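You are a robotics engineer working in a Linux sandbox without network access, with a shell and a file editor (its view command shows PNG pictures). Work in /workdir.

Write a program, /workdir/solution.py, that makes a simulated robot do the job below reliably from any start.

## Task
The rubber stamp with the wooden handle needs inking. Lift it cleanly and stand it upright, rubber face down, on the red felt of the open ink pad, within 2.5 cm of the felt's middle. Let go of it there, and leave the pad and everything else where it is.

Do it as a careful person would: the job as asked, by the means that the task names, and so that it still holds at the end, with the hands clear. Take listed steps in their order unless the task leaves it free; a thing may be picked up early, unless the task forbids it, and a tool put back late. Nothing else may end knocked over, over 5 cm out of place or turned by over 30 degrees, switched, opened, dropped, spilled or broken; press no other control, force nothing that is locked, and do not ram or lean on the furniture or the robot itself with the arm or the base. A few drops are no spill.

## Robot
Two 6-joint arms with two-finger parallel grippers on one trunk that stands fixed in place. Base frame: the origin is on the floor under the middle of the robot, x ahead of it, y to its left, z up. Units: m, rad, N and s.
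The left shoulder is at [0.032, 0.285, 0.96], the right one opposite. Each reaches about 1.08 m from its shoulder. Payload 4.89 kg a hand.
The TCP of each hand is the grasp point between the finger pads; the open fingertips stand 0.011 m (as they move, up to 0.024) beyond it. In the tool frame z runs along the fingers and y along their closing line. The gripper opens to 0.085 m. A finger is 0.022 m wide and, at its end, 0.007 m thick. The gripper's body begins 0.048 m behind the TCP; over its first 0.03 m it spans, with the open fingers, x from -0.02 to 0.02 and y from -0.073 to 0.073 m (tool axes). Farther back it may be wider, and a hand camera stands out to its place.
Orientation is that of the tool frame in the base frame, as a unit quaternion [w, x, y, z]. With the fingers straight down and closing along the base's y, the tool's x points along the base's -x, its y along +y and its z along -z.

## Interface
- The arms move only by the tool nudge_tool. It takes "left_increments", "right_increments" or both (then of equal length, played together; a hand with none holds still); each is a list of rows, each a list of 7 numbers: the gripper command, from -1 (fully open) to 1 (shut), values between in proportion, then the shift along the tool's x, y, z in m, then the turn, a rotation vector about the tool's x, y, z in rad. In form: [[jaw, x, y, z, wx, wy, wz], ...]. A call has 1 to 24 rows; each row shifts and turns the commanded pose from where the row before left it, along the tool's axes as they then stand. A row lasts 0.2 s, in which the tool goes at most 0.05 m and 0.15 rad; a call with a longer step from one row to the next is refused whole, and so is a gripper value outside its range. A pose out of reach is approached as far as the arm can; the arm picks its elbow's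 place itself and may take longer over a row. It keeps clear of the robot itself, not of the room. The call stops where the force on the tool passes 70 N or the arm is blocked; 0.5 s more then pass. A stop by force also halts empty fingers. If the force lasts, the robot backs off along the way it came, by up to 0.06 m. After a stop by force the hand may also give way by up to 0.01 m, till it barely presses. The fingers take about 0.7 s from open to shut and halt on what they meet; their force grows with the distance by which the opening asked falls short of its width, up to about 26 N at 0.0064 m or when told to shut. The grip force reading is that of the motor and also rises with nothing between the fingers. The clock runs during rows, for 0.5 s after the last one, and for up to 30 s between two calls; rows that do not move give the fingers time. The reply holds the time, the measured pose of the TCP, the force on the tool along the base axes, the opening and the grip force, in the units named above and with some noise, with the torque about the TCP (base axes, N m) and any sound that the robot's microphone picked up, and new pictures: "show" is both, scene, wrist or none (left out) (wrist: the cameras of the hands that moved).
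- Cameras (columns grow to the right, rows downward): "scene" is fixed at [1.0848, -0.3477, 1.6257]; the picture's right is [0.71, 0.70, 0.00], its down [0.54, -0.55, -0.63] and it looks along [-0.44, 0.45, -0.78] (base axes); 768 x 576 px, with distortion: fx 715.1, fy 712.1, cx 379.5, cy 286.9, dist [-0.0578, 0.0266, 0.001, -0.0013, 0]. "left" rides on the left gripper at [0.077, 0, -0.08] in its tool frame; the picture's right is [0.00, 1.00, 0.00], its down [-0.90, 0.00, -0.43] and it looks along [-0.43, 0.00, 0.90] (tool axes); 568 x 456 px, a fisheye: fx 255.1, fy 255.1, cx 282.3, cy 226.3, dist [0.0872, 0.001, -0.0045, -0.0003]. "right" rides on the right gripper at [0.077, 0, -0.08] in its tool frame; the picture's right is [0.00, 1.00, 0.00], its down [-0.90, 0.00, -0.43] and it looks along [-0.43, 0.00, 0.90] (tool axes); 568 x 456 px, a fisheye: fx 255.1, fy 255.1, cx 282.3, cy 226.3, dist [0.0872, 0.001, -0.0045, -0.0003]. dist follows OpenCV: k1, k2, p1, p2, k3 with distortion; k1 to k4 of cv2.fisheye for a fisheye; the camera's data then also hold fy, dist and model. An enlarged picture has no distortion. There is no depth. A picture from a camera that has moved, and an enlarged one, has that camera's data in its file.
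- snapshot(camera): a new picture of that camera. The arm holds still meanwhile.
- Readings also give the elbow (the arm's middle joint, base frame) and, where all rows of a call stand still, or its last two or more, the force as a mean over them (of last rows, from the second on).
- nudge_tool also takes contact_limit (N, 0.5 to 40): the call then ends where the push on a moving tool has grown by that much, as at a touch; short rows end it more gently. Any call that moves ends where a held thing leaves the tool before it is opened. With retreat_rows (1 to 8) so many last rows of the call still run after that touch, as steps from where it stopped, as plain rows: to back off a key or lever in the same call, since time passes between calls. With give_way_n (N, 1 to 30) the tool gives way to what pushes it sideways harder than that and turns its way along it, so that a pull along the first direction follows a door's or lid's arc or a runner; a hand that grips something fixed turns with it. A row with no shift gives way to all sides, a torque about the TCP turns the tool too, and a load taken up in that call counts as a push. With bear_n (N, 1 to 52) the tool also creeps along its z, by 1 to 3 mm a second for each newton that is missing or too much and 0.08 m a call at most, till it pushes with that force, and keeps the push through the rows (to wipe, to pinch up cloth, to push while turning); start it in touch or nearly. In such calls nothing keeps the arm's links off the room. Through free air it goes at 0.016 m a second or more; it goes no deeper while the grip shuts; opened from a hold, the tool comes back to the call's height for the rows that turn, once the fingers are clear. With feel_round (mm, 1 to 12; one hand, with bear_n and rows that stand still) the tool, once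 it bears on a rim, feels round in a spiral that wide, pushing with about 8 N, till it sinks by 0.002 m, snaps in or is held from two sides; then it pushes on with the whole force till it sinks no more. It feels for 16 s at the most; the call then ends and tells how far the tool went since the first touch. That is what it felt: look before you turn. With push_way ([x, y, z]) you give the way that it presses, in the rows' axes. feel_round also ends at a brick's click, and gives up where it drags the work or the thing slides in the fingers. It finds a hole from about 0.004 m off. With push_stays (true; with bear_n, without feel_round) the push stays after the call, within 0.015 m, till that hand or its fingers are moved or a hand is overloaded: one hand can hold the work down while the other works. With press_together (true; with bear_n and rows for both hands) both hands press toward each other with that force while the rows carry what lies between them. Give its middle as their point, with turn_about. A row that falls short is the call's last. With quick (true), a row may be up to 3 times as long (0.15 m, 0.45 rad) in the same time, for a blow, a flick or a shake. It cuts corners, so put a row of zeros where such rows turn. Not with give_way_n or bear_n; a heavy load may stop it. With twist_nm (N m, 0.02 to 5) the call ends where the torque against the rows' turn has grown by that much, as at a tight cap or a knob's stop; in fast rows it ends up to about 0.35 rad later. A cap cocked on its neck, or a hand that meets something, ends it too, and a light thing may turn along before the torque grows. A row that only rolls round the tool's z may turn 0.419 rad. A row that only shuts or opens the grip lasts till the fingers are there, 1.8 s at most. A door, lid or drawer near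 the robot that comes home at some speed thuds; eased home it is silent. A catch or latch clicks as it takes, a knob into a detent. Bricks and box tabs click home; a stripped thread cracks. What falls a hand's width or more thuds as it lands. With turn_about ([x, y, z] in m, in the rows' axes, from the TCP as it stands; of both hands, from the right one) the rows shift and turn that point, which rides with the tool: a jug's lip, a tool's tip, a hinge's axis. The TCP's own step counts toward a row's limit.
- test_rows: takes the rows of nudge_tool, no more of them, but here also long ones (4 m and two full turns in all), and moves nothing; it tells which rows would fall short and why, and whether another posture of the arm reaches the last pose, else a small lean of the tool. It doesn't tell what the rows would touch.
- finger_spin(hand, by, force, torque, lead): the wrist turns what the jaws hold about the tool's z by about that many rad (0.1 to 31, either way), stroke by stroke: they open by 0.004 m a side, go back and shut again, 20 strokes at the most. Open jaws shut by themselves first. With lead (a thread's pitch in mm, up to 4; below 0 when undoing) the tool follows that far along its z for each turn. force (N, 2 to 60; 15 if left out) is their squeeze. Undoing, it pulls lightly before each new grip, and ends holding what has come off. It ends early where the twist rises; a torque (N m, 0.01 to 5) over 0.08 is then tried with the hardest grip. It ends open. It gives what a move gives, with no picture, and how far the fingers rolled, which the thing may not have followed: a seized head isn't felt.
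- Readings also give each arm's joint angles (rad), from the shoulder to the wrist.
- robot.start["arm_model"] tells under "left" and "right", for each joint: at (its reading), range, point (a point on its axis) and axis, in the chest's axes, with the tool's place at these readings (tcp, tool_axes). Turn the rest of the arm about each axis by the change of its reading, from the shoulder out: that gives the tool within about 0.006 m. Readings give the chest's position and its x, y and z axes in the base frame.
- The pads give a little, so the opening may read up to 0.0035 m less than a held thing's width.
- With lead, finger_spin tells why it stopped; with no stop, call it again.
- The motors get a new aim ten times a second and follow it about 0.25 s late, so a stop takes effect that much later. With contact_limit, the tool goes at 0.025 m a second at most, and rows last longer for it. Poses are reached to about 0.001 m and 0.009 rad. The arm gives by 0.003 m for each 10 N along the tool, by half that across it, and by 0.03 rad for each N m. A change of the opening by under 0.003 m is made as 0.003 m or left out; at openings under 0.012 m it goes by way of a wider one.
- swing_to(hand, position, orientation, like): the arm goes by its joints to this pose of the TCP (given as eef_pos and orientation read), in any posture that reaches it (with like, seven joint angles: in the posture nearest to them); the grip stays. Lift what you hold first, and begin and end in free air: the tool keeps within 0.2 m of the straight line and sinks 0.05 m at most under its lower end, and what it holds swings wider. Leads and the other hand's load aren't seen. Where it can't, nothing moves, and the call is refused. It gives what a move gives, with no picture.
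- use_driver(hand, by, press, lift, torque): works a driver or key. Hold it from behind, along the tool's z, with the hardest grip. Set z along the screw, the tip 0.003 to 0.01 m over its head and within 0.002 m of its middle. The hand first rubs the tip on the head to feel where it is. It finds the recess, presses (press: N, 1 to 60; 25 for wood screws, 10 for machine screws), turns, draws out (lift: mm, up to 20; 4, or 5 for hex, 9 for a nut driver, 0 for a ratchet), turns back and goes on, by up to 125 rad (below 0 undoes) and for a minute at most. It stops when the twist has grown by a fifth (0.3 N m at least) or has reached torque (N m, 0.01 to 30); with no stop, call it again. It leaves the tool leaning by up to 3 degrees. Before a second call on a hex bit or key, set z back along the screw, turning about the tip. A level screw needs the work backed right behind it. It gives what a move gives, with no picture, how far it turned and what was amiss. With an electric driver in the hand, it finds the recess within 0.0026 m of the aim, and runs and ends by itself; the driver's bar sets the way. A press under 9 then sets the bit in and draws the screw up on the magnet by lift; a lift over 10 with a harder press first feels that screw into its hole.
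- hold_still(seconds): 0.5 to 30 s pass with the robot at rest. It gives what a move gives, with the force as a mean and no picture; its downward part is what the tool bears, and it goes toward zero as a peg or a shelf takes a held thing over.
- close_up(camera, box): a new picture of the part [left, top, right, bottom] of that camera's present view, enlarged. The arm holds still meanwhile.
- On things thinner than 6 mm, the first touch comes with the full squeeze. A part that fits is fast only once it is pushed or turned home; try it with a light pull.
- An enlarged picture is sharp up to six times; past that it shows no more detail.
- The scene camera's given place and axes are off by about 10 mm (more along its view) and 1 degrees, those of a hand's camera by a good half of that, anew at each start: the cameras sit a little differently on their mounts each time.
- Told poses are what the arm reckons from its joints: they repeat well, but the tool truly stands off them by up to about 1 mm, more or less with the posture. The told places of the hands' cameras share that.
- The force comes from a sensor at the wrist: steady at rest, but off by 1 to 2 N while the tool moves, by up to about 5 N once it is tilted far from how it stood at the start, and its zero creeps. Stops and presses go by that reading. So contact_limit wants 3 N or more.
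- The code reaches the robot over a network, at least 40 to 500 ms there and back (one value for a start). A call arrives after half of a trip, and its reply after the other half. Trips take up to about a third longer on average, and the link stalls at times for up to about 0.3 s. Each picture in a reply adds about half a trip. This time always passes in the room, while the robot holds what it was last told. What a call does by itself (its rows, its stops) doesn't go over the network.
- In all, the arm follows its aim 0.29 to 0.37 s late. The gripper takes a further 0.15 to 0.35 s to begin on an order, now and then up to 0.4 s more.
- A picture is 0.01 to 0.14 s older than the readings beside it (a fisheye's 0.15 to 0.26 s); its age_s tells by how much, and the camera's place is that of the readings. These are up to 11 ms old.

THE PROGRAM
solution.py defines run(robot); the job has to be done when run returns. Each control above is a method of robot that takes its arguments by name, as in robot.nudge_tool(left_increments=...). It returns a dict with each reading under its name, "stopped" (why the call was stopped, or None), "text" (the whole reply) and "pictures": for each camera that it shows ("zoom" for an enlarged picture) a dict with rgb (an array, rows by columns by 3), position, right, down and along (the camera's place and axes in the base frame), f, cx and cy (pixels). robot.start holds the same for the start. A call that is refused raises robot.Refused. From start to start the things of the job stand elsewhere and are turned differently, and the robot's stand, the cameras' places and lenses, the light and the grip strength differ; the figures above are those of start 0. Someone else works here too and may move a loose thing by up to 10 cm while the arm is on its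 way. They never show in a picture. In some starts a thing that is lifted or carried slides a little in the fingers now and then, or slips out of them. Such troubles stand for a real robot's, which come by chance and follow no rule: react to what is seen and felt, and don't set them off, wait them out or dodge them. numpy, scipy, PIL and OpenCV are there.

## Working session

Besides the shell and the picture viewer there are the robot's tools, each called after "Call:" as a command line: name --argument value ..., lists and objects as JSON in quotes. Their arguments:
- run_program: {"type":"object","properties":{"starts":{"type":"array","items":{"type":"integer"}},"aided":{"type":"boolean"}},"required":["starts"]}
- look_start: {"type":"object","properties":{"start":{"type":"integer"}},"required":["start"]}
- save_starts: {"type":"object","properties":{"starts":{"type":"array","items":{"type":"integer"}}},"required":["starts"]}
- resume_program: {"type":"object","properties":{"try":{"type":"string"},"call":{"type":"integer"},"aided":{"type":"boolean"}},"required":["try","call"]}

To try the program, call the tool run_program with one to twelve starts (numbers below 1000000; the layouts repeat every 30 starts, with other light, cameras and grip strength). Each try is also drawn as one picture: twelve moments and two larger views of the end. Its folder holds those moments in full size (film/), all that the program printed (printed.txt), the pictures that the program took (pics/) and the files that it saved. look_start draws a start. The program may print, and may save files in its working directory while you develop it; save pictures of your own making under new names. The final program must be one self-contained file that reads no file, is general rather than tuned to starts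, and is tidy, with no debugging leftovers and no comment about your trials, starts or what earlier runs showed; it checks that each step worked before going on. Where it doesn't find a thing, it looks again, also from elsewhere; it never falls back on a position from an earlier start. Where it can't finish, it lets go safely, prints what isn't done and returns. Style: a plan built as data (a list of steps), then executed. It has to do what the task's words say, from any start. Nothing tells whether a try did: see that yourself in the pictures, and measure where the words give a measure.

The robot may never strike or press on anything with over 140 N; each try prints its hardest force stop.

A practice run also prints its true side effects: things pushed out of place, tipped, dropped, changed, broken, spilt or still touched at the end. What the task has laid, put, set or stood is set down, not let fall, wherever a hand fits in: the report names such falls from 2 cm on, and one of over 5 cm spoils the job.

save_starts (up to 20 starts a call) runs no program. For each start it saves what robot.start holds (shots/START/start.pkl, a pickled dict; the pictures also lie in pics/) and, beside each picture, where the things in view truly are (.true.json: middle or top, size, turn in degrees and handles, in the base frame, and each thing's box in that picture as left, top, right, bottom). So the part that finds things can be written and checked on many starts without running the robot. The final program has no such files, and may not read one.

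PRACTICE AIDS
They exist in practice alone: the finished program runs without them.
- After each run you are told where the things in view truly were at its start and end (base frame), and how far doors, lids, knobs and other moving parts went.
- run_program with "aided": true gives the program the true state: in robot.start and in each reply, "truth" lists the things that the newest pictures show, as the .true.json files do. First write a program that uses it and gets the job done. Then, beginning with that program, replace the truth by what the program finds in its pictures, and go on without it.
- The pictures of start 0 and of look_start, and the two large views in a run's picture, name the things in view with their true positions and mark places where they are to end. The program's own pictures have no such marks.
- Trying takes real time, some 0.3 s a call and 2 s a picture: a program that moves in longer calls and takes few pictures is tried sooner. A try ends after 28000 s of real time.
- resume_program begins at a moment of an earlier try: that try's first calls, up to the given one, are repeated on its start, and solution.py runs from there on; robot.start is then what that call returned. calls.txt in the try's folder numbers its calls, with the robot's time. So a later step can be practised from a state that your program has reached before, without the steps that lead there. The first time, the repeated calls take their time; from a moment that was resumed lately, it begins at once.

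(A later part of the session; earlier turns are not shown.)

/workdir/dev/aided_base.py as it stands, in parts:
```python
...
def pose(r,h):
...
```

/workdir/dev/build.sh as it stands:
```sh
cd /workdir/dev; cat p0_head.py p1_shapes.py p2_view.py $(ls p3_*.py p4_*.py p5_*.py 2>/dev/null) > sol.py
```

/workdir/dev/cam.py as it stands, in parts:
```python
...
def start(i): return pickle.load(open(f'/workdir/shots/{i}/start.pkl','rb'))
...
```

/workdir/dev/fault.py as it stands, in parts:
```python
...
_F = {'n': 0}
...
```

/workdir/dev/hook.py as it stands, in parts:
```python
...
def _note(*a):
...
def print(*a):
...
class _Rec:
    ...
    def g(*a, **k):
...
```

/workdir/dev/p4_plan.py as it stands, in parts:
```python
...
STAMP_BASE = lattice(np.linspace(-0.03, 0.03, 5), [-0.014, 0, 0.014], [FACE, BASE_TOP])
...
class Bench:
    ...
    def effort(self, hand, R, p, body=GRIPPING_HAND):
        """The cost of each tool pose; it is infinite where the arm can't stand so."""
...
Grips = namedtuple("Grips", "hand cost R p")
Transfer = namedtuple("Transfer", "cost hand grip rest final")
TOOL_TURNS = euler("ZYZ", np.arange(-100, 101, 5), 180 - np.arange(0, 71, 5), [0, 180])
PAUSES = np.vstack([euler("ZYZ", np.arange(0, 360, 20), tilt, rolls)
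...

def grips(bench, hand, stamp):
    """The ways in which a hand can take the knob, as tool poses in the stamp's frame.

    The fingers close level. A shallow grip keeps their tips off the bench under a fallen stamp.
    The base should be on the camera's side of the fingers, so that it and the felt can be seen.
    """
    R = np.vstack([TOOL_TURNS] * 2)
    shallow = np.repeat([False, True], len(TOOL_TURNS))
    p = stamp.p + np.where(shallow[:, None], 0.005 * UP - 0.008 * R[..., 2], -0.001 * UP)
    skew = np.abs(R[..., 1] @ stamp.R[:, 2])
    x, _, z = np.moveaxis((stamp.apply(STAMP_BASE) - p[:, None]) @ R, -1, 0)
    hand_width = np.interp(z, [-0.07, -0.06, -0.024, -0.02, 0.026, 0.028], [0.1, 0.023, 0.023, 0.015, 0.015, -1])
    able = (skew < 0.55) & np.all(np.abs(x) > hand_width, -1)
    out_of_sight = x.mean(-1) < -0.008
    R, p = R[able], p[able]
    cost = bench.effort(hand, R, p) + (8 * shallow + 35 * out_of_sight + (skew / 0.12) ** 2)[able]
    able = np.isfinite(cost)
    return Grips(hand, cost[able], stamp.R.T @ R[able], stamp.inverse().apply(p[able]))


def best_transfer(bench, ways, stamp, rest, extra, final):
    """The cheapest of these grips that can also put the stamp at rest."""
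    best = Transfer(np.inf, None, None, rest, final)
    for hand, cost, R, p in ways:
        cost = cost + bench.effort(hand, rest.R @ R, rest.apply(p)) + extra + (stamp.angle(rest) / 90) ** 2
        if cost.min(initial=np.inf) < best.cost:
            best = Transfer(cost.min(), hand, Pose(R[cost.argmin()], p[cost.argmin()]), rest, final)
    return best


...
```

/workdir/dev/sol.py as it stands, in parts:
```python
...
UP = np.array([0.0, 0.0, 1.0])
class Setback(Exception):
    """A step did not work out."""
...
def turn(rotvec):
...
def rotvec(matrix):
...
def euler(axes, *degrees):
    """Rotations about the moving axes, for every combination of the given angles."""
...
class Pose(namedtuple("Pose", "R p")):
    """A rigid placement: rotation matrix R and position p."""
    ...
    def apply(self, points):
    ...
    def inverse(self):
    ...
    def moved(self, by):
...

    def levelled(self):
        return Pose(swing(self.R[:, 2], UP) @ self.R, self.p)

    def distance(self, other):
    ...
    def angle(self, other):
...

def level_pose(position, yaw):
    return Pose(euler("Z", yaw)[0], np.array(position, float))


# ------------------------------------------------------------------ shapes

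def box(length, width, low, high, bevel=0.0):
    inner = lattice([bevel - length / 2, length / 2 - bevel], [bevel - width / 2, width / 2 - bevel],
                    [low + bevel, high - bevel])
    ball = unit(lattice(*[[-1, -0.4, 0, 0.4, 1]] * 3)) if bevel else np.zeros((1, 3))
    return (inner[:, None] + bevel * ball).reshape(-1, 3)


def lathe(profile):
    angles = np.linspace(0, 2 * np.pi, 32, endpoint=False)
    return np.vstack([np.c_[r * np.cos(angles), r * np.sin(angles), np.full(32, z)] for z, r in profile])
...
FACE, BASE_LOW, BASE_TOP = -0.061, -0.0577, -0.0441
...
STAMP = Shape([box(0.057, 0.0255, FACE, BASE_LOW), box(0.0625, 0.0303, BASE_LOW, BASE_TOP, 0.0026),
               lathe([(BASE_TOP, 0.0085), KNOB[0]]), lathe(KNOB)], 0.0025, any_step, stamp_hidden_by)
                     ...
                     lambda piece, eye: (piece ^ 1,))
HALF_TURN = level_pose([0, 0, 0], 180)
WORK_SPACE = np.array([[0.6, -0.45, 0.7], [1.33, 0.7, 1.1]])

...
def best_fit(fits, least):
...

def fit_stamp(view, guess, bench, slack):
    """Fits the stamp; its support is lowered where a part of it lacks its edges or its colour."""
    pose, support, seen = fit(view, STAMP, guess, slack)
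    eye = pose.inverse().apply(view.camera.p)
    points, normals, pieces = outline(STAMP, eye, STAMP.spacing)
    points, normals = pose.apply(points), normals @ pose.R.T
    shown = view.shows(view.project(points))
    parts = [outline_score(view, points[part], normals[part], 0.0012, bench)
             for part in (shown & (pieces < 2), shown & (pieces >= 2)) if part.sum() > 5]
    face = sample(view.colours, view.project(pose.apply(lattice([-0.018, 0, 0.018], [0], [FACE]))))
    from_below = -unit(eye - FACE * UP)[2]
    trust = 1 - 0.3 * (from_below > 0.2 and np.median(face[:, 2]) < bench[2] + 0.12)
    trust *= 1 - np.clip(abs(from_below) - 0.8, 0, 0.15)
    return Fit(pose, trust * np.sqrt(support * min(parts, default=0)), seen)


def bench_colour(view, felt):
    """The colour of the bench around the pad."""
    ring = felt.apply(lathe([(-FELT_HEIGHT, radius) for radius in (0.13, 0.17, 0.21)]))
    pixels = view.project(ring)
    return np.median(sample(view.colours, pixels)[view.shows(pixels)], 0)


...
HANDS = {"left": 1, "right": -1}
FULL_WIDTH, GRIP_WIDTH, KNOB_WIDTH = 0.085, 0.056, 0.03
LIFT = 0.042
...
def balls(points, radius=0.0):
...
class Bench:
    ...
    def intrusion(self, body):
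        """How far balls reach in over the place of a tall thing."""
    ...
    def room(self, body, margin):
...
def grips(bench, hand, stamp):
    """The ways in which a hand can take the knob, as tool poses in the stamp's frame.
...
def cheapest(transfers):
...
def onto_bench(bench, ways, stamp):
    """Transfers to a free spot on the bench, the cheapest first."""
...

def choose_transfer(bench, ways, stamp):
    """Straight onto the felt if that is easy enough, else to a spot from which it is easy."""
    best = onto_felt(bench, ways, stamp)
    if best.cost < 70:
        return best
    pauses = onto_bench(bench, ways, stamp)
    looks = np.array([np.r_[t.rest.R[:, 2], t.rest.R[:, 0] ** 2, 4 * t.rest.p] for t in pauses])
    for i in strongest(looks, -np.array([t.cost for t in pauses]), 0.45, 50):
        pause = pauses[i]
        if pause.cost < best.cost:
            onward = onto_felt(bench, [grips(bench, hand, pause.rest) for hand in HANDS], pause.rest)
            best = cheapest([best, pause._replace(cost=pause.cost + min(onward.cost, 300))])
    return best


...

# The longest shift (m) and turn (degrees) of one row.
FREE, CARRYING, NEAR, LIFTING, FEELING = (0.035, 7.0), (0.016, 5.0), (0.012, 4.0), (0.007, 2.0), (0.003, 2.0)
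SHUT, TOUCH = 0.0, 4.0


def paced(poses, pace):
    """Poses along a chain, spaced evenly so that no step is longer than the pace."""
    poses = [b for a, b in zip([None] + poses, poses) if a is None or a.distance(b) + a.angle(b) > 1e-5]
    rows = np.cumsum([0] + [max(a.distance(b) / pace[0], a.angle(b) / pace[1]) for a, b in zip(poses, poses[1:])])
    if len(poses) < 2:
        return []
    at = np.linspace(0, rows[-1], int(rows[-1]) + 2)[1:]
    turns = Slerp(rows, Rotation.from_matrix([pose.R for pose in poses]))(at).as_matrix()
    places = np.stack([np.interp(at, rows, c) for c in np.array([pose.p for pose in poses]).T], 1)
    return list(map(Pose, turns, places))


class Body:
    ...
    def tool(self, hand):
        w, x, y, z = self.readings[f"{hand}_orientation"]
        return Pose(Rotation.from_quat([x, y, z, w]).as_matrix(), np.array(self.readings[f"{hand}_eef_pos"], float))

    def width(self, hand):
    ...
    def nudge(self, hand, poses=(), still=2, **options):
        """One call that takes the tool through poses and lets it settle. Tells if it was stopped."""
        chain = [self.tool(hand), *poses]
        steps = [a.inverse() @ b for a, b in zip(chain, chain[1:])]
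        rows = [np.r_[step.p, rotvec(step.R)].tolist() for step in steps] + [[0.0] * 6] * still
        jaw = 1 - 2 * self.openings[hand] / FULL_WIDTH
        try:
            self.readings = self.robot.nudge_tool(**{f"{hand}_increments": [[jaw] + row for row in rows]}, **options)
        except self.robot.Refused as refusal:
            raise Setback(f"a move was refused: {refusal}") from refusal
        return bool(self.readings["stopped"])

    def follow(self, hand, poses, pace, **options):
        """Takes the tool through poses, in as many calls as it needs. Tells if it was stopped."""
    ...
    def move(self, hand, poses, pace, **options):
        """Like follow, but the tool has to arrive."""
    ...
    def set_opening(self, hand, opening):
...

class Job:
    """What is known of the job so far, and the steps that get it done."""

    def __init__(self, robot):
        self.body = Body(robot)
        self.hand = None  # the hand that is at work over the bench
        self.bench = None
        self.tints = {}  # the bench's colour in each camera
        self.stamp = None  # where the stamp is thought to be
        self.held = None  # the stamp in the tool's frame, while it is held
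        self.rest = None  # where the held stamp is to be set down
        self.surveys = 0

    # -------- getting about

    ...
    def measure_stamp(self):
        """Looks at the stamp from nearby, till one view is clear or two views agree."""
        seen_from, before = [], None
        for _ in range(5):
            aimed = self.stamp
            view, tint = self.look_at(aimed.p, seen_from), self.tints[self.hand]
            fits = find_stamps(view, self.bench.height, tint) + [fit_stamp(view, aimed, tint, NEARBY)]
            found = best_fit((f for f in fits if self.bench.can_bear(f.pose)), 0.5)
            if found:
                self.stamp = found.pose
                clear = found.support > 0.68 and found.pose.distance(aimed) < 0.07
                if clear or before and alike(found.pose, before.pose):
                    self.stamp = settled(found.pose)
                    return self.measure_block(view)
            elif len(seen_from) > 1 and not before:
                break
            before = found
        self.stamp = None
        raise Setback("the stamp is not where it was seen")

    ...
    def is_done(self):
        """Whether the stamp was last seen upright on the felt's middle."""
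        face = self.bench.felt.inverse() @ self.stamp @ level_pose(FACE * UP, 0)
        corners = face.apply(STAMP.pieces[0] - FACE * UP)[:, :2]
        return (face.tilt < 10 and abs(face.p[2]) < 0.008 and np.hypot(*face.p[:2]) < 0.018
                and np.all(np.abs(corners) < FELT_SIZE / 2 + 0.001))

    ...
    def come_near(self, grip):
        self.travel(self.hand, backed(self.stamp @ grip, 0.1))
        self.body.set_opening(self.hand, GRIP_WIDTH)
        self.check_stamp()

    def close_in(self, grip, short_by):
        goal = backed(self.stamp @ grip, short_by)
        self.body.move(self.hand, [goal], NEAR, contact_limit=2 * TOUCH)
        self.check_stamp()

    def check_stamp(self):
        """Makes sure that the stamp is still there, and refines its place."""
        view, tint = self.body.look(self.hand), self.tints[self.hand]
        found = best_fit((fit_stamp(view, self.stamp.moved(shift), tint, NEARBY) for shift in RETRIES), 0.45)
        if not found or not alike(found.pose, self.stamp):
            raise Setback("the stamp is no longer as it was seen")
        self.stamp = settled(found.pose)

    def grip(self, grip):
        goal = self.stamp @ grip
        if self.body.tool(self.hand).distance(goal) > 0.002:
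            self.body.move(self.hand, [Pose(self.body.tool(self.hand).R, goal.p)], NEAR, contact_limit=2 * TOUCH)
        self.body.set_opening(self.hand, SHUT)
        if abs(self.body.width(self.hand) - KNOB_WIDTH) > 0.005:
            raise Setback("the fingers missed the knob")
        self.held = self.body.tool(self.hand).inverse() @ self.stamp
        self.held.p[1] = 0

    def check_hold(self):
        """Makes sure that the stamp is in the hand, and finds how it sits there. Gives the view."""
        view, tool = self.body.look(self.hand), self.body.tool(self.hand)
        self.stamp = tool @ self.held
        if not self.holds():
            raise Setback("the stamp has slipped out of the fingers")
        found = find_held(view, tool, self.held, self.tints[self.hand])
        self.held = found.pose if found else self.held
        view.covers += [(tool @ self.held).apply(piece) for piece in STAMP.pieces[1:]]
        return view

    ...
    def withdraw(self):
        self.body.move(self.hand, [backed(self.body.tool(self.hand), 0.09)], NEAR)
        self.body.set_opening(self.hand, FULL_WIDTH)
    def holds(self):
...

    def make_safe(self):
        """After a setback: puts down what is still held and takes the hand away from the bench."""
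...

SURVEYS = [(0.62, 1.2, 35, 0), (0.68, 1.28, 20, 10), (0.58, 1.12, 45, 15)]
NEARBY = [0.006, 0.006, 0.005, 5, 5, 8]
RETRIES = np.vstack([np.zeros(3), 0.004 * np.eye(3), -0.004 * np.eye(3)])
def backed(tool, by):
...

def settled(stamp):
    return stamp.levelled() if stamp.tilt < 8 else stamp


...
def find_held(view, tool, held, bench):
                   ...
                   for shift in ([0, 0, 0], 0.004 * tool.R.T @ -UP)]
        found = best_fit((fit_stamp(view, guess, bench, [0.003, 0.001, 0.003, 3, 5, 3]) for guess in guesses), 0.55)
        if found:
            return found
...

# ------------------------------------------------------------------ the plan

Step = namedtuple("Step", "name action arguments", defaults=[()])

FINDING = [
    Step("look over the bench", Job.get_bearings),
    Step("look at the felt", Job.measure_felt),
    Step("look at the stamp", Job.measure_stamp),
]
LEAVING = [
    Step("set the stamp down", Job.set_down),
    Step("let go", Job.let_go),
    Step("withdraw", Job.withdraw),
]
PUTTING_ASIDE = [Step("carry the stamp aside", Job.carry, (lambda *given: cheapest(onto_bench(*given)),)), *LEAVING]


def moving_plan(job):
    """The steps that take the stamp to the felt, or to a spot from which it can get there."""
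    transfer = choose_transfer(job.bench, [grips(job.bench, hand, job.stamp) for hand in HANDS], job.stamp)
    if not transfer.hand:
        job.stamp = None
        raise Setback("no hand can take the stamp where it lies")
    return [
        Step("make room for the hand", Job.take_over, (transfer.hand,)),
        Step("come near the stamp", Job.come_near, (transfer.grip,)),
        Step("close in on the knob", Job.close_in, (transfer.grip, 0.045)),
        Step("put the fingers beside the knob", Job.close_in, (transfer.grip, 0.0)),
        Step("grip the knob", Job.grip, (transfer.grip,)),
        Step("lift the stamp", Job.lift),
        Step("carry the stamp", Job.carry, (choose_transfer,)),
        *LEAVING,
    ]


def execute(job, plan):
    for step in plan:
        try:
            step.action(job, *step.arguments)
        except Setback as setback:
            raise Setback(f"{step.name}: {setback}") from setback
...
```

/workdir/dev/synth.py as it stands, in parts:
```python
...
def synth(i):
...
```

```bash
cd /workdir/dev; cat ba.py | head -20; cat > fallen.py <<'EOF'
from synth import *
import sys,collections
rng=np.random.default_rng(int(sys.argv[1])); C=collections.Counter(); out=[]
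for n in range(int(sys.argv[2])):
    i=rng.integers(30); b,S=synth(i)
    if b.block.distance(level_pose([*S.p[:2],.85],0))>0.01: S=level_pose(b.block.p+0.091*UP,0)
    u=rng.uniform(); at=S.p*(1-u)+b.felt.p*u
    kind=rng.choice(['flat','end'],p=[.65,.35])
    R=euler('ZYZ',rng.uniform(0,360),*((89,90) if kind=='flat' else (107,0)))[0]
    d=rng.uniform(0.02,0.15); a=rng.uniform(0,2*np.pi); v=np.array([np.cos(a),np.sin(a),0])
    low=(STAMP.points@R[2]).min(); P=None
    for s in np.arange(0,d,0.002):   # slides until it meets something
        Q=Pose(R,np.r_[(at+s*v-R@STAMP.middle)[:2],b.height-low]); pts=balls(Q.apply(STAMP.points))
        ok=b.room(pts,0)>-0.001 and b.intrusion(pts).max()<0.03
        if ok: P=Q
        elif P is not None: break
    if P is None: continue
    ways=[grips(b,h,P) for h in HANDS]
    t=choose_transfer(b,ways,P)
    res='none' if not t.hand else 'direct' if t.final else 'pause' if t.cost<300 else 'pause?'
    if not t.hand: res+='-nogrip' if not any(len(w.cost) for w in ways) else '-noplace'
    C[kind,res]+=1
    if not t.hand or t.cost>300:
        pts=balls(P.apply(STAMP.points)); gap=next((g for g in np.arange(0,0.06,0.004) if b.room(pts,g)<-0.001),0.06)
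        print(i,kind,res,np.round(P.p,2),'axis %.0f'%np.degrees(np.arctan2(P.R[1,2],P.R[0,2])),'gap %.0f'%(1000*gap),'intr %.2f'%b.intrusion(pts).max())
print(sorted(C.items()))
EOF
export OMP_NUM_THREADS=1 OPENBLAS_NUM_THREADS=1; time (python3 fallen.py 1 110 > f1.txt & python3 fallen.py 2 110 > f2.txt; wait); cat f1.txt f2.txt | sed 's/np.str_//g'
```

```text
from sol import *
import sol, pickle
from scipy.optimize import least_squares
from scipy.spatial import cKDTree
np.set_printoptions(precision=2,suppress=True,linewidth=200)
def toolpose(r,h):
    q=r[h+'_orientation']; return Pose(Rotation.from_quat([q[1],q[2],q[3],q[0]]).as_matrix(),np.array(r[h+'_eef_pos']))
def corrected(v0,c):
    import copy; v=copy.copy(v0); v.camera=v0.camera@Pose(turn(np.radians(c[3:6])),c[:3]/1000); return v
def bundle(build,x0,sig,widths,verbose=True):
    """build(x) -> list of (view,shape,pose)"""
    x=x0.copy()
    for w in widths:
        obs=[]
        for v,s,P in build(x):
            pts,ac,ed,q,sc,_=find_edges(v,s,P,w); k=q>.3; obs.append((ed[k],q[k],sc))
        def res(x):
            out=[]
            for (v,s,P),(ed,q,sc) in zip(build(x),obs):
                if not len(ed): continue
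23 flat none-nogrip [0.96 0.02 0.87] axis -53 gap 4 intr -0.19
4 end none-nogrip [ 0.92 -0.1   0.87] axis 64 gap 4 intr -0.29
0 flat none-nogrip [ 0.96 -0.06  0.87] axis -48 gap 8 intr -0.31
18 end none-nogrip [ 0.95 -0.05  0.87] axis -17 gap 4 intr -0.29
22 flat none-nogrip [ 0.83 -0.02  0.87] axis -153 gap 4 intr -0.23
28 flat none-nogrip [0.85 0.08 0.87] axis -158 gap 16 intr -0.25
18 flat none-nogrip [ 1.02 -0.02  0.87] axis -80 gap 60 intr -0.22
28 flat none-nogrip [0.88 0.07 0.87] axis -12 gap 4 intr -0.22
4 end none-nogrip [ 0.92 -0.13  0.87] axis -52 gap 4 intr -0.28
8 end none-nogrip [ 0.97 -0.05  0.87] axis 75 gap 4 intr -0.30
27 flat none-nogrip [0.75 0.25 0.87] axis 31 gap 4 intr -0.10
24 flat none-nogrip [ 1.04 -0.02  0.87] axis 170 gap 16 intr -0.24
22 flat none-nogrip [ 0.83 -0.02  0.87] axis 157 gap 4 intr -0.23
12 end none-nogrip [ 0.87 -0.04  0.87] axis 84 gap 16 intr -0.26
11 flat none-nogrip [0.98 0.16 0.87] axis -165 gap 12 intr -0.13
24 flat none-nogrip [ 1.02 -0.01  0.87] axis -83 gap 28 intr -0.22
[((('end'), 'direct'), 14), ((('end'), 'none-nogrip'), 5), ((('end'), 'pause'), 4), ((('flat'), 'direct'), 24), ((('flat'), 'none-nogrip'), 11), ((('flat'), 'pause'), 6)]
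26 flat none-nogrip [ 0.77 -0.19  0.87] axis 73 gap 12 intr -0.13
14 flat none-nogrip [0.89 0.12 0.87] axis -174 gap 4 intr -0.11
28 flat none-nogrip [0.86 0.07 0.87] axis -139 gap 4 intr -0.25
1 flat none-nogrip [0.99 0.28 0.87] axis -8 gap 4 intr 0.03
29 flat none-nogrip [ 0.94 -0.04  0.87] axis 38 gap 4 intr -0.29
24 flat none-nogrip [ 1.07 -0.04  0.87] axis 168 gap 12 intr -0.20
15 flat none-nogrip [ 1.1  -0.07  0.87] axis 24 gap 32 intr -0.22
7 flat pause? [0.96 0.1  0.87] axis -22 gap 4 intr -0.19
10 flat none-nogrip [ 0.89 -0.11  0.87] axis 96 gap 4 intr -0.27
3 end none-nogrip [0.99 0.04 0.87] axis -29 gap 16 intr -0.25
19 end none-nogrip [0.96 0.02 0.87] axis 39 gap 32 intr -0.23
22 end none-nogrip [ 0.91 -0.05  0.87] axis -91 gap 4 intr -0.25
24 end none-nogrip [ 0.96 -0.12  0.87] axis 111 gap 4 intr -0.27
1 end none-nogrip [1.03 0.17 0.87] axis 63 gap 48 intr -0.08
19 end none-nogrip [1.02 0.06 0.87] axis 14 gap 20 intr -0.19
20 end none-nogrip [ 1.06 -0.11  0.87] axis -37 gap 32 intr -0.26
15 flat none-nogrip [ 0.92 -0.01  0.87] axis 80 gap 12 intr -0.29
19 end none-nogrip [1.02 0.   0.87] axis 73 gap 4 intr -0.25
4 flat none-nogrip [ 0.92 -0.1   0.87] axis 76 gap 4 intr -0.29
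[((('end'), 'direct'), 15), ((('end'), 'none-nogrip'), 8), ((('end'), 'pause'), 3), ((('flat'), 'direct'), 19), ((('flat'), 'none-nogrip'), 10), ((('flat'), 'pause'), 9), ((('flat'), 'pause?'), 1)]
real	0m40.529s
user	1m11.580s
sys	0m1.690s
```

```bash
cd /workdir/dev; cp p4_plan.py p4_old.txt; python3 - <<'EOF'
s=open('p4_plan.py').read()
old=s[s.index("def grips(bench, hand, stamp):"):s.index("def best_transfer")]
new='''def grips(bench, hand, stamp):
    """The ways in which a hand can take the stamp, as tool poses in the stamp's frame.

    The fingers close level. A shallow grip keeps their tips off the bench under a fallen stamp.
    The base should be on the camera's side of the fingers, so that it and the felt can be seen.
    """
    found = []
    for hold in HOLDS:
        R = np.vstack([TOOL_TURNS] * 2)
        shallow = np.repeat([False, True], len(TOOL_TURNS))
        p = stamp.apply(hold.point) + np.where(shallow[:, None], 0.005 * UP - 0.008 * R[..., 2], -0.001 * UP)
        skew = np.linalg.norm(R[..., 1] @ stamp.R * hold.strictness, axis=-1)
        x, y, z = np.moveaxis((stamp.apply(hold.keep_off) - p[:, None]) @ R, -1, 0)
        half_x, half_y = (np.interp(z, HAND_PROFILE[:, 0], HAND_PROFILE[:, k]) for k in (1, 2))
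        able = (skew < 4.5) & np.all((np.abs(x) > half_x) | (np.abs(y) > half_y), -1)
        cost = hold.cost + 8 * shallow + 35 * (x.mean(-1) < -0.008) + skew ** 2
        R, p = R[able], p[able]
        found.append((cost[able] + bench.effort(hand, R, p), stamp.R.T @ R, stamp.inverse().apply(p)))
    cost, R, p = map(np.concatenate, zip(*found))
    return Grips(hand, *(values[np.isfinite(cost)] for values in (cost, R, p)))


'''
s=s.replace(old,new)
s=s.replace('''TOOL_TURNS =''','''Hold = namedtuple("Hold", "point strictness keep_off cost")
HANDLE = np.vstack(STAMP.pieces[2:] + [lathe([(-0.035, 0.008), (-0.016, 0.011)])])[::4]
HOLDS = [Hold(np.zeros(3), [0, 0, 8], STAMP_BASE, 0)]
HOLDS += [Hold(np.array([side * x, 0, -0.052]), strictness, HANDLE, 60)
          for side in (-1, 1) for x, strictness in ((0.022, [30, 0, 30]), (0.028, [30, 30, 0]))]
HAND_PROFILE = np.array([(-0.07, 0.1, 0.1), (-0.06, 0.023, 0.065), (-0.024, 0.023, 0.065), (-0.02, 0.014, 0.044),
                         (0.026, 0.014, 0.044), (0.028, -1, -1)])
TOOL_TURNS =''')
open('p4_plan.py','w').write(s)
EOF
sh build.sh; export OMP_NUM_THREADS=1 OPENBLAS_NUM_THREADS=1; time (python3 fallen.py 1 110 > f1.txt & python3 fallen.py 2 110 > f2.txt; wait); cat f1.txt f2.txt | sed 's/np.str_//g'
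```

```text
22 flat none-nogrip [ 0.83 -0.02  0.87] axis -153 gap 4 intr -0.23
24 flat none-nogrip [ 1.04 -0.02  0.87] axis 170 gap 16 intr -0.24
11 flat none-nogrip [0.98 0.16 0.87] axis -165 gap 12 intr -0.13
[((('end'), 'direct'), 14), ((('end'), 'pause'), 9), ((('flat'), 'direct'), 24), ((('flat'), 'none-nogrip'), 3), ((('flat'), 'pause'), 14)]
1 flat none-nogrip [0.99 0.28 0.87] axis -8 gap 4 intr 0.03
24 flat none-nogrip [ 1.07 -0.04  0.87] axis 168 gap 12 intr -0.20
15 flat none-nogrip [ 1.1  -0.07  0.87] axis 24 gap 32 intr -0.22
10 flat none-nogrip [ 0.89 -0.11  0.87] axis 96 gap 4 intr -0.27
24 end none-nogrip [ 0.96 -0.12  0.87] axis 111 gap 4 intr -0.27
1 end none-nogrip [1.03 0.17 0.87] axis 63 gap 48 intr -0.08
[((('end'), 'direct'), 15), ((('end'), 'none-nogrip'), 2), ((('end'), 'pause'), 9), ((('flat'), 'direct'), 19), ((('flat'), 'none-nogrip'), 4), ((('flat'), 'pause'), 16)]
real	1m45.285s
user	3m11.339s
sys	0m15.932s
```

```bash
cd /workdir/dev; python3 - <<'EOF'
s=open('p5_run.py').read()
# helpers go to the sections they belong to
helpers=s[s.index("SURVEYS = ["):s.index("# ------------------------------------------------------------------ the plan")]
s=s.replace(helpers,'')
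s=s.replace('''# The longest shift (m) and turn (degrees) of one row.
FREE, CARRYING, NEAR, LIFTING, FEELING = (0.035, 7.0), (0.016, 5.0), (0.012, 4.0), (0.007, 2.0), (0.003, 2.0)
SHUT, TOUCH = 0.0, 4.0
''','''# Paces: the longest shift (m) and turn (degrees) of one row.
FREE, CARRYING, NEAR, LIFTING, FEELING = (0.035, 7), (0.016, 5), (0.012, 4), (0.007, 2), (0.003, 2)
TOUCH, BUMP = 4.0, 8.0  # forces (N) that end a move
''')
s=s.replace("contact_limit=2 * TOUCH","contact_limit=BUMP")
s=s.replace('''    rows = np.cumsum([0] + [max(a.distance(b) / pace[0], a.angle(b) / pace[1]) for a, b in zip(poses, poses[1:])])
    if len(poses) < 2:
        return []
''','''    if len(poses) < 2:
        return []
    rows = np.cumsum([0] + [max(a.distance(b) / pace[0], a.angle(b) / pace[1])
                            for a, b in zip(poses, poses[1:])])
''')
s=s.replace('''        return Pose(Rotation.from_quat([x, y, z, w]).as_matrix(), np.array(self.readings[f"{hand}_eef_pos"], float))
''','''        position = np.array(self.readings[f"{hand}_eef_pos"], float)
        return Pose(Rotation.from_quat([x, y, z, w]).as_matrix(), position)
''')
s=s.replace('''        rows = [np.r_[step.p, rotvec(step.R)].tolist() for step in steps] + [[0.0] * 6] * still
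        jaw = 1 - 2 * self.openings[hand] / FULL_WIDTH
        try:
            self.readings = self.robot.nudge_tool(**{f"{hand}_increments": [[jaw] + row for row in rows]}, **options)
''','''        jaw = 1 - 2 * self.openings[hand] / FULL_WIDTH
        rows = [np.r_[jaw, step.p, rotvec(step.R)].tolist() for step in steps] + [[jaw] + [0.0] * 6] * still
        try:
            self.readings = self.robot.nudge_tool(**{f"{hand}_increments": rows}, **options)
''')
s=s.replace('''class Job:
''','''# ------------------------------------------------------------------ the steps of the job

# Poses from which the hands look over the bench: x, z, tilt and inward turn.
SURVEYS = [(0.62, 1.2, 35, 0), (0.68, 1.28, 20, 10), (0.58, 1.12, 45, 15)]


class Job:
''')
s=s.replace('''        self.surveys = 0

''','''        self.stood = False  # whether the stamp was set down gently since it was last gripped
        self.surveys = 0

''')
s=s.replace('''        """Whether the stamp was last seen upright on the felt's middle."""''','''        """Whether the stamp was set down, and then seen upright on the felt's middle."""''')
s=s.replace('''        return (face.tilt < 10 and abs(face.p[2]) < 0.008 and np.hypot(*face.p[:2]) < 0.018
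                and np.all(''','''        return (self.stood and face.tilt < 10 and abs(face.p[2]) < 0.008
                and np.hypot(*face.p[:2]) < 0.018 and np.all(''')
s=s.replace('''        found = best_fit((fit_stamp(view, self.stamp.moved(shift), tint, NEARBY) for shift in RETRIES), 0.45)
''','''        shifts = 0.004 * np.vstack([np.zeros(3), np.eye(3), -np.eye(3)])
        found = best_fit((fit_stamp(view, self.stamp.moved(shift), tint, NEARBY) for shift in shifts), 0.45)
''')
old=s[s.index("    def grip(self, grip):"):s.index("    def check_hold")]
s=s.replace(old,'''    def grip(self, grip):
        tool, goal = self.body.tool(self.hand), self.stamp @ grip
        if tool.distance(goal) > 0.002:
            self.body.move(self.hand, [Pose(tool.R, goal.p)], NEAR, contact_limit=BUMP)
        self.stood = False
        self.body.set_opening(self.hand, SHUT)
        expected = BASE_TOP - FACE if abs(grip.R[2, 1]) > 0.8 else KNOB_WIDTH
        if abs(self.body.width(self.hand) - expected) > 0.005:
            raise Setback("the fingers missed their hold")
        self.held = self.body.tool(self.hand).inverse() @ self.stamp
        self.held.p[1] = grip.inverse().p[1]  # the fingers centre what they take

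''')
s=s.replace('''        self.held = None

    def withdraw''','''        self.held, self.stood = None, True

    def withdraw''')
old=s[s.index("    def make_safe(self):"):s.index("# ------------------------------------------------------------------ the plan")]
s=s.replace(old,'''    # -------- after a setback

    def lower_load(self):
        """Lowers a held stamp straight down till it meets something."""
        if self.held and self.holds():
            below = self.body.tool(self.hand).moved(-0.12 * UP)
            self.body.follow(self.hand, [below], FEELING, contact_limit=TOUCH)

    def back_away(self):
        """Lets go of whatever is between the fingers, and takes the hand away from the bench."""
        if self.held:
            self.stamp, self.held = self.body.tool(self.hand) @ self.held, None
        if self.holds():
            self.body.set_opening(self.hand, min(FULL_WIDTH, self.body.width(self.hand) + 0.026))
        if self.body.openings[self.hand] < FULL_WIDTH:
            self.body.follow(self.hand, [self.body.tool(self.hand).backed(0.07).moved(0.02 * UP)], NEAR)
            self.body.set_opening(self.hand, FULL_WIDTH)


''')
s=s.replace("backed(self.stamp @ grip, 0.1)","(self.stamp @ grip).backed(0.1)").replace("backed(self.stamp @ grip, short_by)","(self.stamp @ grip).backed(short_by)").replace("backed(self.body.tool(self.hand), 0.09)","self.body.tool(self.hand).backed(0.09)")
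s=s[:s.index("# ------------------------------------------------------------------ the plan")]+'''# ------------------------------------------------------------------ the plan

Step = namedtuple("Step", "name action arguments", defaults=[()])
ATTEMPTS = 9

FINDING = [
    Step("look over the bench", Job.get_bearings),
    Step("look at the felt", Job.measure_felt),
    Step("look at the stamp", Job.measure_stamp),
]
LEAVING = [
    Step("set the stamp down", Job.set_down),
    Step("let go", Job.let_go),
    Step("withdraw", Job.withdraw),
]
PUTTING_ASIDE = [Step("carry the stamp aside", Job.carry, (choose_aside,)), *LEAVING]
GETTING_CLEAR = [Step("lower the load", Job.lower_load), Step("back away", Job.back_away)]


def moving_plan(job):
    """The steps that take the stamp to the felt, or to a spot from which it can get there."""
    transfer = choose_transfer(job.bench, [grips(job.bench, hand, job.stamp) for hand in HANDS], job.stamp)
    if not transfer.hand:
        job.stamp = None
        raise Setback("choose a grip: no hand can take the stamp where it lies")
    return [
        Step("make room for the hand", Job.take_over, (transfer.hand,)),
        Step("come near the stamp", Job.come_near, (transfer.grip,)),
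        Step("close in", Job.close_in, (transfer.grip, 0.045)),
        Step("put the fingers around the stamp", Job.close_in, (transfer.grip, 0.0)),
        Step("grip the stamp", Job.grip, (transfer.grip,)),
        Step("lift the stamp", Job.lift),
        Step("carry the stamp", Job.carry, (choose_transfer,)),
        *LEAVING,
    ]


def execute(job, plan):
    for step in plan:
        try:
            step.action(job, *step.arguments)
        except Setback as setback:
            raise Setback(f"{step.name}: {setback}") from setback


def make_safe(job):
    """Puts down what is still held, on a free spot if it can, and gets the hand clear."""
    if job.held and job.holds():
        with suppress(Setback):
            execute(job, PUTTING_ASIDE)
    if job.hand:
        with suppress(Setback):
            execute(job, GETTING_CLEAR)


def run(robot):
    job = Job(robot)
    for attempts_left in range(ATTEMPTS, -1, -1):
        try:
            execute(job, FINDING)
            if job.is_done():
                print("Done: the stamp stands on the middle of the felt.")
                return
            if attempts_left:
                execute(job, moving_plan(job))
        except Setback as setback:
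            print(f"Setback in the step to {setback}.")
            make_safe(job)
    print("Not done: the stamp was not seen standing on the middle of the felt.")
'''
open('p5_run.py','w').write(s)

h=open('p0_head.py').read()
h=h.replace('''    def levelled(self):''','''    def backed(self, by):
        return self.moved(-by * self.R[:, 2])

    def levelled(self):''')
h=h.replace('''def level_pose(position, yaw):
    return Pose(euler("Z", yaw)[0], np.array(position, float))
''','''def level_pose(position, yaw):
    return Pose(euler("Z", yaw)[0], np.array(position, float))


HALF_TURN = level_pose([0, 0, 0], 180)


def alike_to(a, b):
    """Of the two poses in which a two-sided thing looks as at a, the one nearer to b."""
    return min(a, a @ HALF_TURN, key=b.angle)


def alike(a, b):
    return a.distance(b) < 0.02 and alike_to(a, b).angle(b) < 15
''')
open('p0_head.py','w').write(h)
h=open('p1_shapes.py').read().replace("HALF_TURN = level_pose([0, 0, 0], 180)\n",""); open('p1_shapes.py','w').write(h)
f=open('p3_find.py').read()
f=f.replace('''def bench_colour(view, felt):''',helpers[helpers.index("def settled"):]+'''def bench_colour(view, felt):''')
f=f.replace('''def fit_stamp(view, guess, bench, slack):''','''def fit_stamp(view, guess, bench, slack=(0.006, 0.006, 0.005, 5, 5, 8)):''')
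f=f.replace('''        found = best_fit((fit_stamp(view, guess, bench, [0.003, 0.001, 0.003, 3, 5, 3]) for guess in guesses), 0.55)
''','''        fits = (fit_stamp(view, guess, bench, [0.003, 0.001, 0.003, 3, 5, 3]) for guess in guesses)
        found = best_fit(fits, 0.55)
''')
f=f.replace('''def settled(stamp):
''','''def settled(stamp):
    """A stamp at rest that seems to lean only a little is upright."""
''')
open('p3_find.py','w').write(f)
s=open('p5_run.py').read().replace(", tint, NEARBY)",", tint)"); open('p5_run.py','w').write(s)
p=open('p4_plan.py').read()
p=p.replace("FULL_WIDTH, GRIP_WIDTH, KNOB_WIDTH = 0.085, 0.056, 0.03","FULL_WIDTH, GRIP_WIDTH, KNOB_WIDTH, SHUT = 0.085, 0.056, 0.03, 0.0")
p=p.replace('''def choose_transfer(''','''def choose_aside(bench, ways, stamp):
    return cheapest(onto_bench(bench, ways, stamp))


def choose_transfer(''')
open('p4_plan.py','w').write(p)
EOF
sh build.sh; python3 -m pyflakes sol.py 2>&1 | head; awk 'length>110{print FILENAME": "FNR": "length}' p?_*.py; python3 synth.py
```

```text
python3.13: No module named pyflakes
p4_plan.py: 130: 113
0 3.7 r az  25 t 45 cam_ | az  52 t 45 cam_ 1 off 0 [70, 43, 43, 35, 35]
1 3.5 l az -50 t 30 cam_ | az  37 t 30 cam_ 1 off 0 [70, 43, 43, 35, 35]
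2 5.1 l az -75 t 25 cam_ | az -57 t 25 cam_ 1 off 0 [70, 42, 34, 34, 34]
3 12.3 l az  20 t 55 cam_ | az -28 t 55 cam_ 1 off 6 [70, 42, 34, 34, 34]
4 4.1 r az  60 t 35 cam_ | az  31 t 35 cam_ 1 off 0 [70, 45, 37, 35, 35]
5 4.3 l az -55 t 30 cam_ | az  44 t 30 cam_ 1 off 0 [70, 43, 43, 35, 35]
6 3.4 r az   5 t 50 cam_ | az  47 t 50 cam_ 1 off 0 [70, 43, 43, 35, 35]
7 3.7 l az -15 t 45 cam_ | az -49 t 45 cam_ 1 off 0 [70, 43, 35, 35, 35]
8 9.3 r az -15 t 50 cam_ | az  76 t 50 cam_ 1 off -6 [70, 42, 34, 34, 34]
9 2.5 l az -15 t 25 cam_ | az -47 t 25 cam_ 1 off 0 [70, 42, 40, 34, 34]
10 7.3 r az   0 t 25 cam_ | az  16 t 25 cam_ 1 off 0 [70, 49, 43, 35, 35]
11 3.0 l az  40 t 30 cam_ | az -14 t 30 cam_ 1 off 0 [70, 43, 43, 35, 35]
12 2.8 r az  20 t 50 cam_ | az  14 t 50 cam_ 1 off -0 [70, 54, 42, 37, 34]
13 2.6 l az -25 t 40 cam_ | az  32 t 40 cam_ 1 off 0 [70, 43, 34, 34, 34]
14 3.4 l az  10 t 20 cam_ | az  31 t 20 cam_ 1 off 0 [70, 42, 35, 35, 34]
15 3.8 r az  25 t 35 cam_ | az  76 t 35 cam_ 1 off 0 [70, 42, 34, 35, 34]
16 7.3 r az  55 t 20 cam_ | az  86 t 20 cam_ 1 off 0 [70, 42, 34, 34, 34]
17 23.1 r az  20 t 55 cam_ | az  23 t 55 cam_ 1 off 0 [70, 42, 34, 34, 34]
18 8.5 l az -65 t 50 cam_ | az  23 t 50 cam_ 1 off -6 [70, 43, 35, 35, 35]
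19 27.9 r az  40 t 60 cam_ | az   5 t 60 cam_ 1 off 12 [70, 43, 43, 35, 35]
20 4.2 r az  30 t 25 cam_ | az -42 t 25 cam_ 1 off 0 [70, 45, 43, 37, 34]
21 5.1 l az  25 t 35 cam_ | az  31 t 35 cam_ 1 off 6 [70, 42, 34, 34, 34]
22 7.4 r az -15 t 35 cam_ | az  98 t 35 cam_ 1 off 0 [70, 42, 40, 34, 34]
23 8.6 l az -25 t 50 cam_ | az -77 t 50 cam_ 1 off 0 [70, 42, 34, 34, 34]
24 6.8 r az -10 t 45 cam_ | az  54 t 45 cam_ 1 off -6 [70, 46, 43, 35, 35]
25 3.8 l az -35 t 30 cam_ | az -70 t 30 cam_ 1 off 0 [70, 43, 43, 35, 35]
26 6.6 l az -60 t 25 cam_ | az  70 t 25 cam_ 1 off 0 [70, 43, 35, 35, 35]
27 15.4 l az-100 t 15 cam_ | az 147 t 15 cam_ 1 off 0 [70, 43, 36, 42, 35]
28 7.8 r az  55 t 45 cam_ | az  70 t 45 cam_ 1 off 0 [70, 42, 34, 34, 34]
29 9.7 r az -70 t 45 cam_ | az  12 t 45 cam_ 1 off 0 [70, 43, 35, 35, 35]
```

```bash
cd /workdir/dev; cat >> fault.py <<'EOF'
def _rng(job, k): return np.random.default_rng(_z.crc32(repr(job.body.robot.start['left_eef_pos']).encode()) + 77 * k + _SEED)
def _shoved(pose, rng):
    a = rng.uniform(0, 2 * np.pi); d = rng.uniform(0.03, 0.1)
    _note('   FAULT belief off by', np.round(d * np.array([np.cos(a), np.sin(a)]), 3))
    return Pose(euler('Z', rng.uniform(-20, 20))[0] @ pose.R, pose.p + d * np.array([np.cos(a), np.sin(a), 0]))
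_moving_plan = moving_plan
def moving_plan(job):
    global grips
    if 'stamp' in _MODES and not _F.get('stamp'):
        _F['stamp'] = 1; old = job.stamp; job.stamp = _shoved(old, _rng(job, 1))
        if job.bench.block: job.bench.block = job.stamp @ old.inverse() @ job.bench.block
    if 'base' in _MODES and job.stamp.tilt > 45 and not _F.get('base'):
        _F['base'] = 1; g = grips; left = [2]
        def grips(*a):
            left[0] -= 1
            if left[0] < 0: return g(*a)
            knob = HOLDS.pop(0)
            try: return g(*a)
            finally: HOLDS.insert(0, knob)
    plan = _moving_plan(job)
    def shove_felt(job): job.bench.felt = _shoved(job.bench.felt, _rng(job, 2))
    def shove_rest(job): job.rest = _shoved(job.rest, _rng(job, 3))
    if 'felt' in _MODES and not _F.get('felt') and _F.get('stamp', 2) != 1: _F['felt'] = 1; plan.insert(6, Step('shove', shove_felt))
    if _F.get('stamp') == 1: _F['stamp'] = 2
    if 'late' in _MODES and not _F.get('late'): _F['late'] = 1; plan.insert(7, Step('shove', shove_rest))
    return plan
EOF
cat > inj.sh <<'EOF'
cd /workdir/dev; sh build.sh; (cat sol.py hook.py; echo "$1"; cat fault.py) > ../solution.py; python3 -c "import sys; sys.path.insert(0,'/workdir'); import solution"
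EOF
sh inj.sh "_DROPS=1; _SEED=5; _TILT=(25,40); _MODES=['base']"
```

```text
(no output)
```

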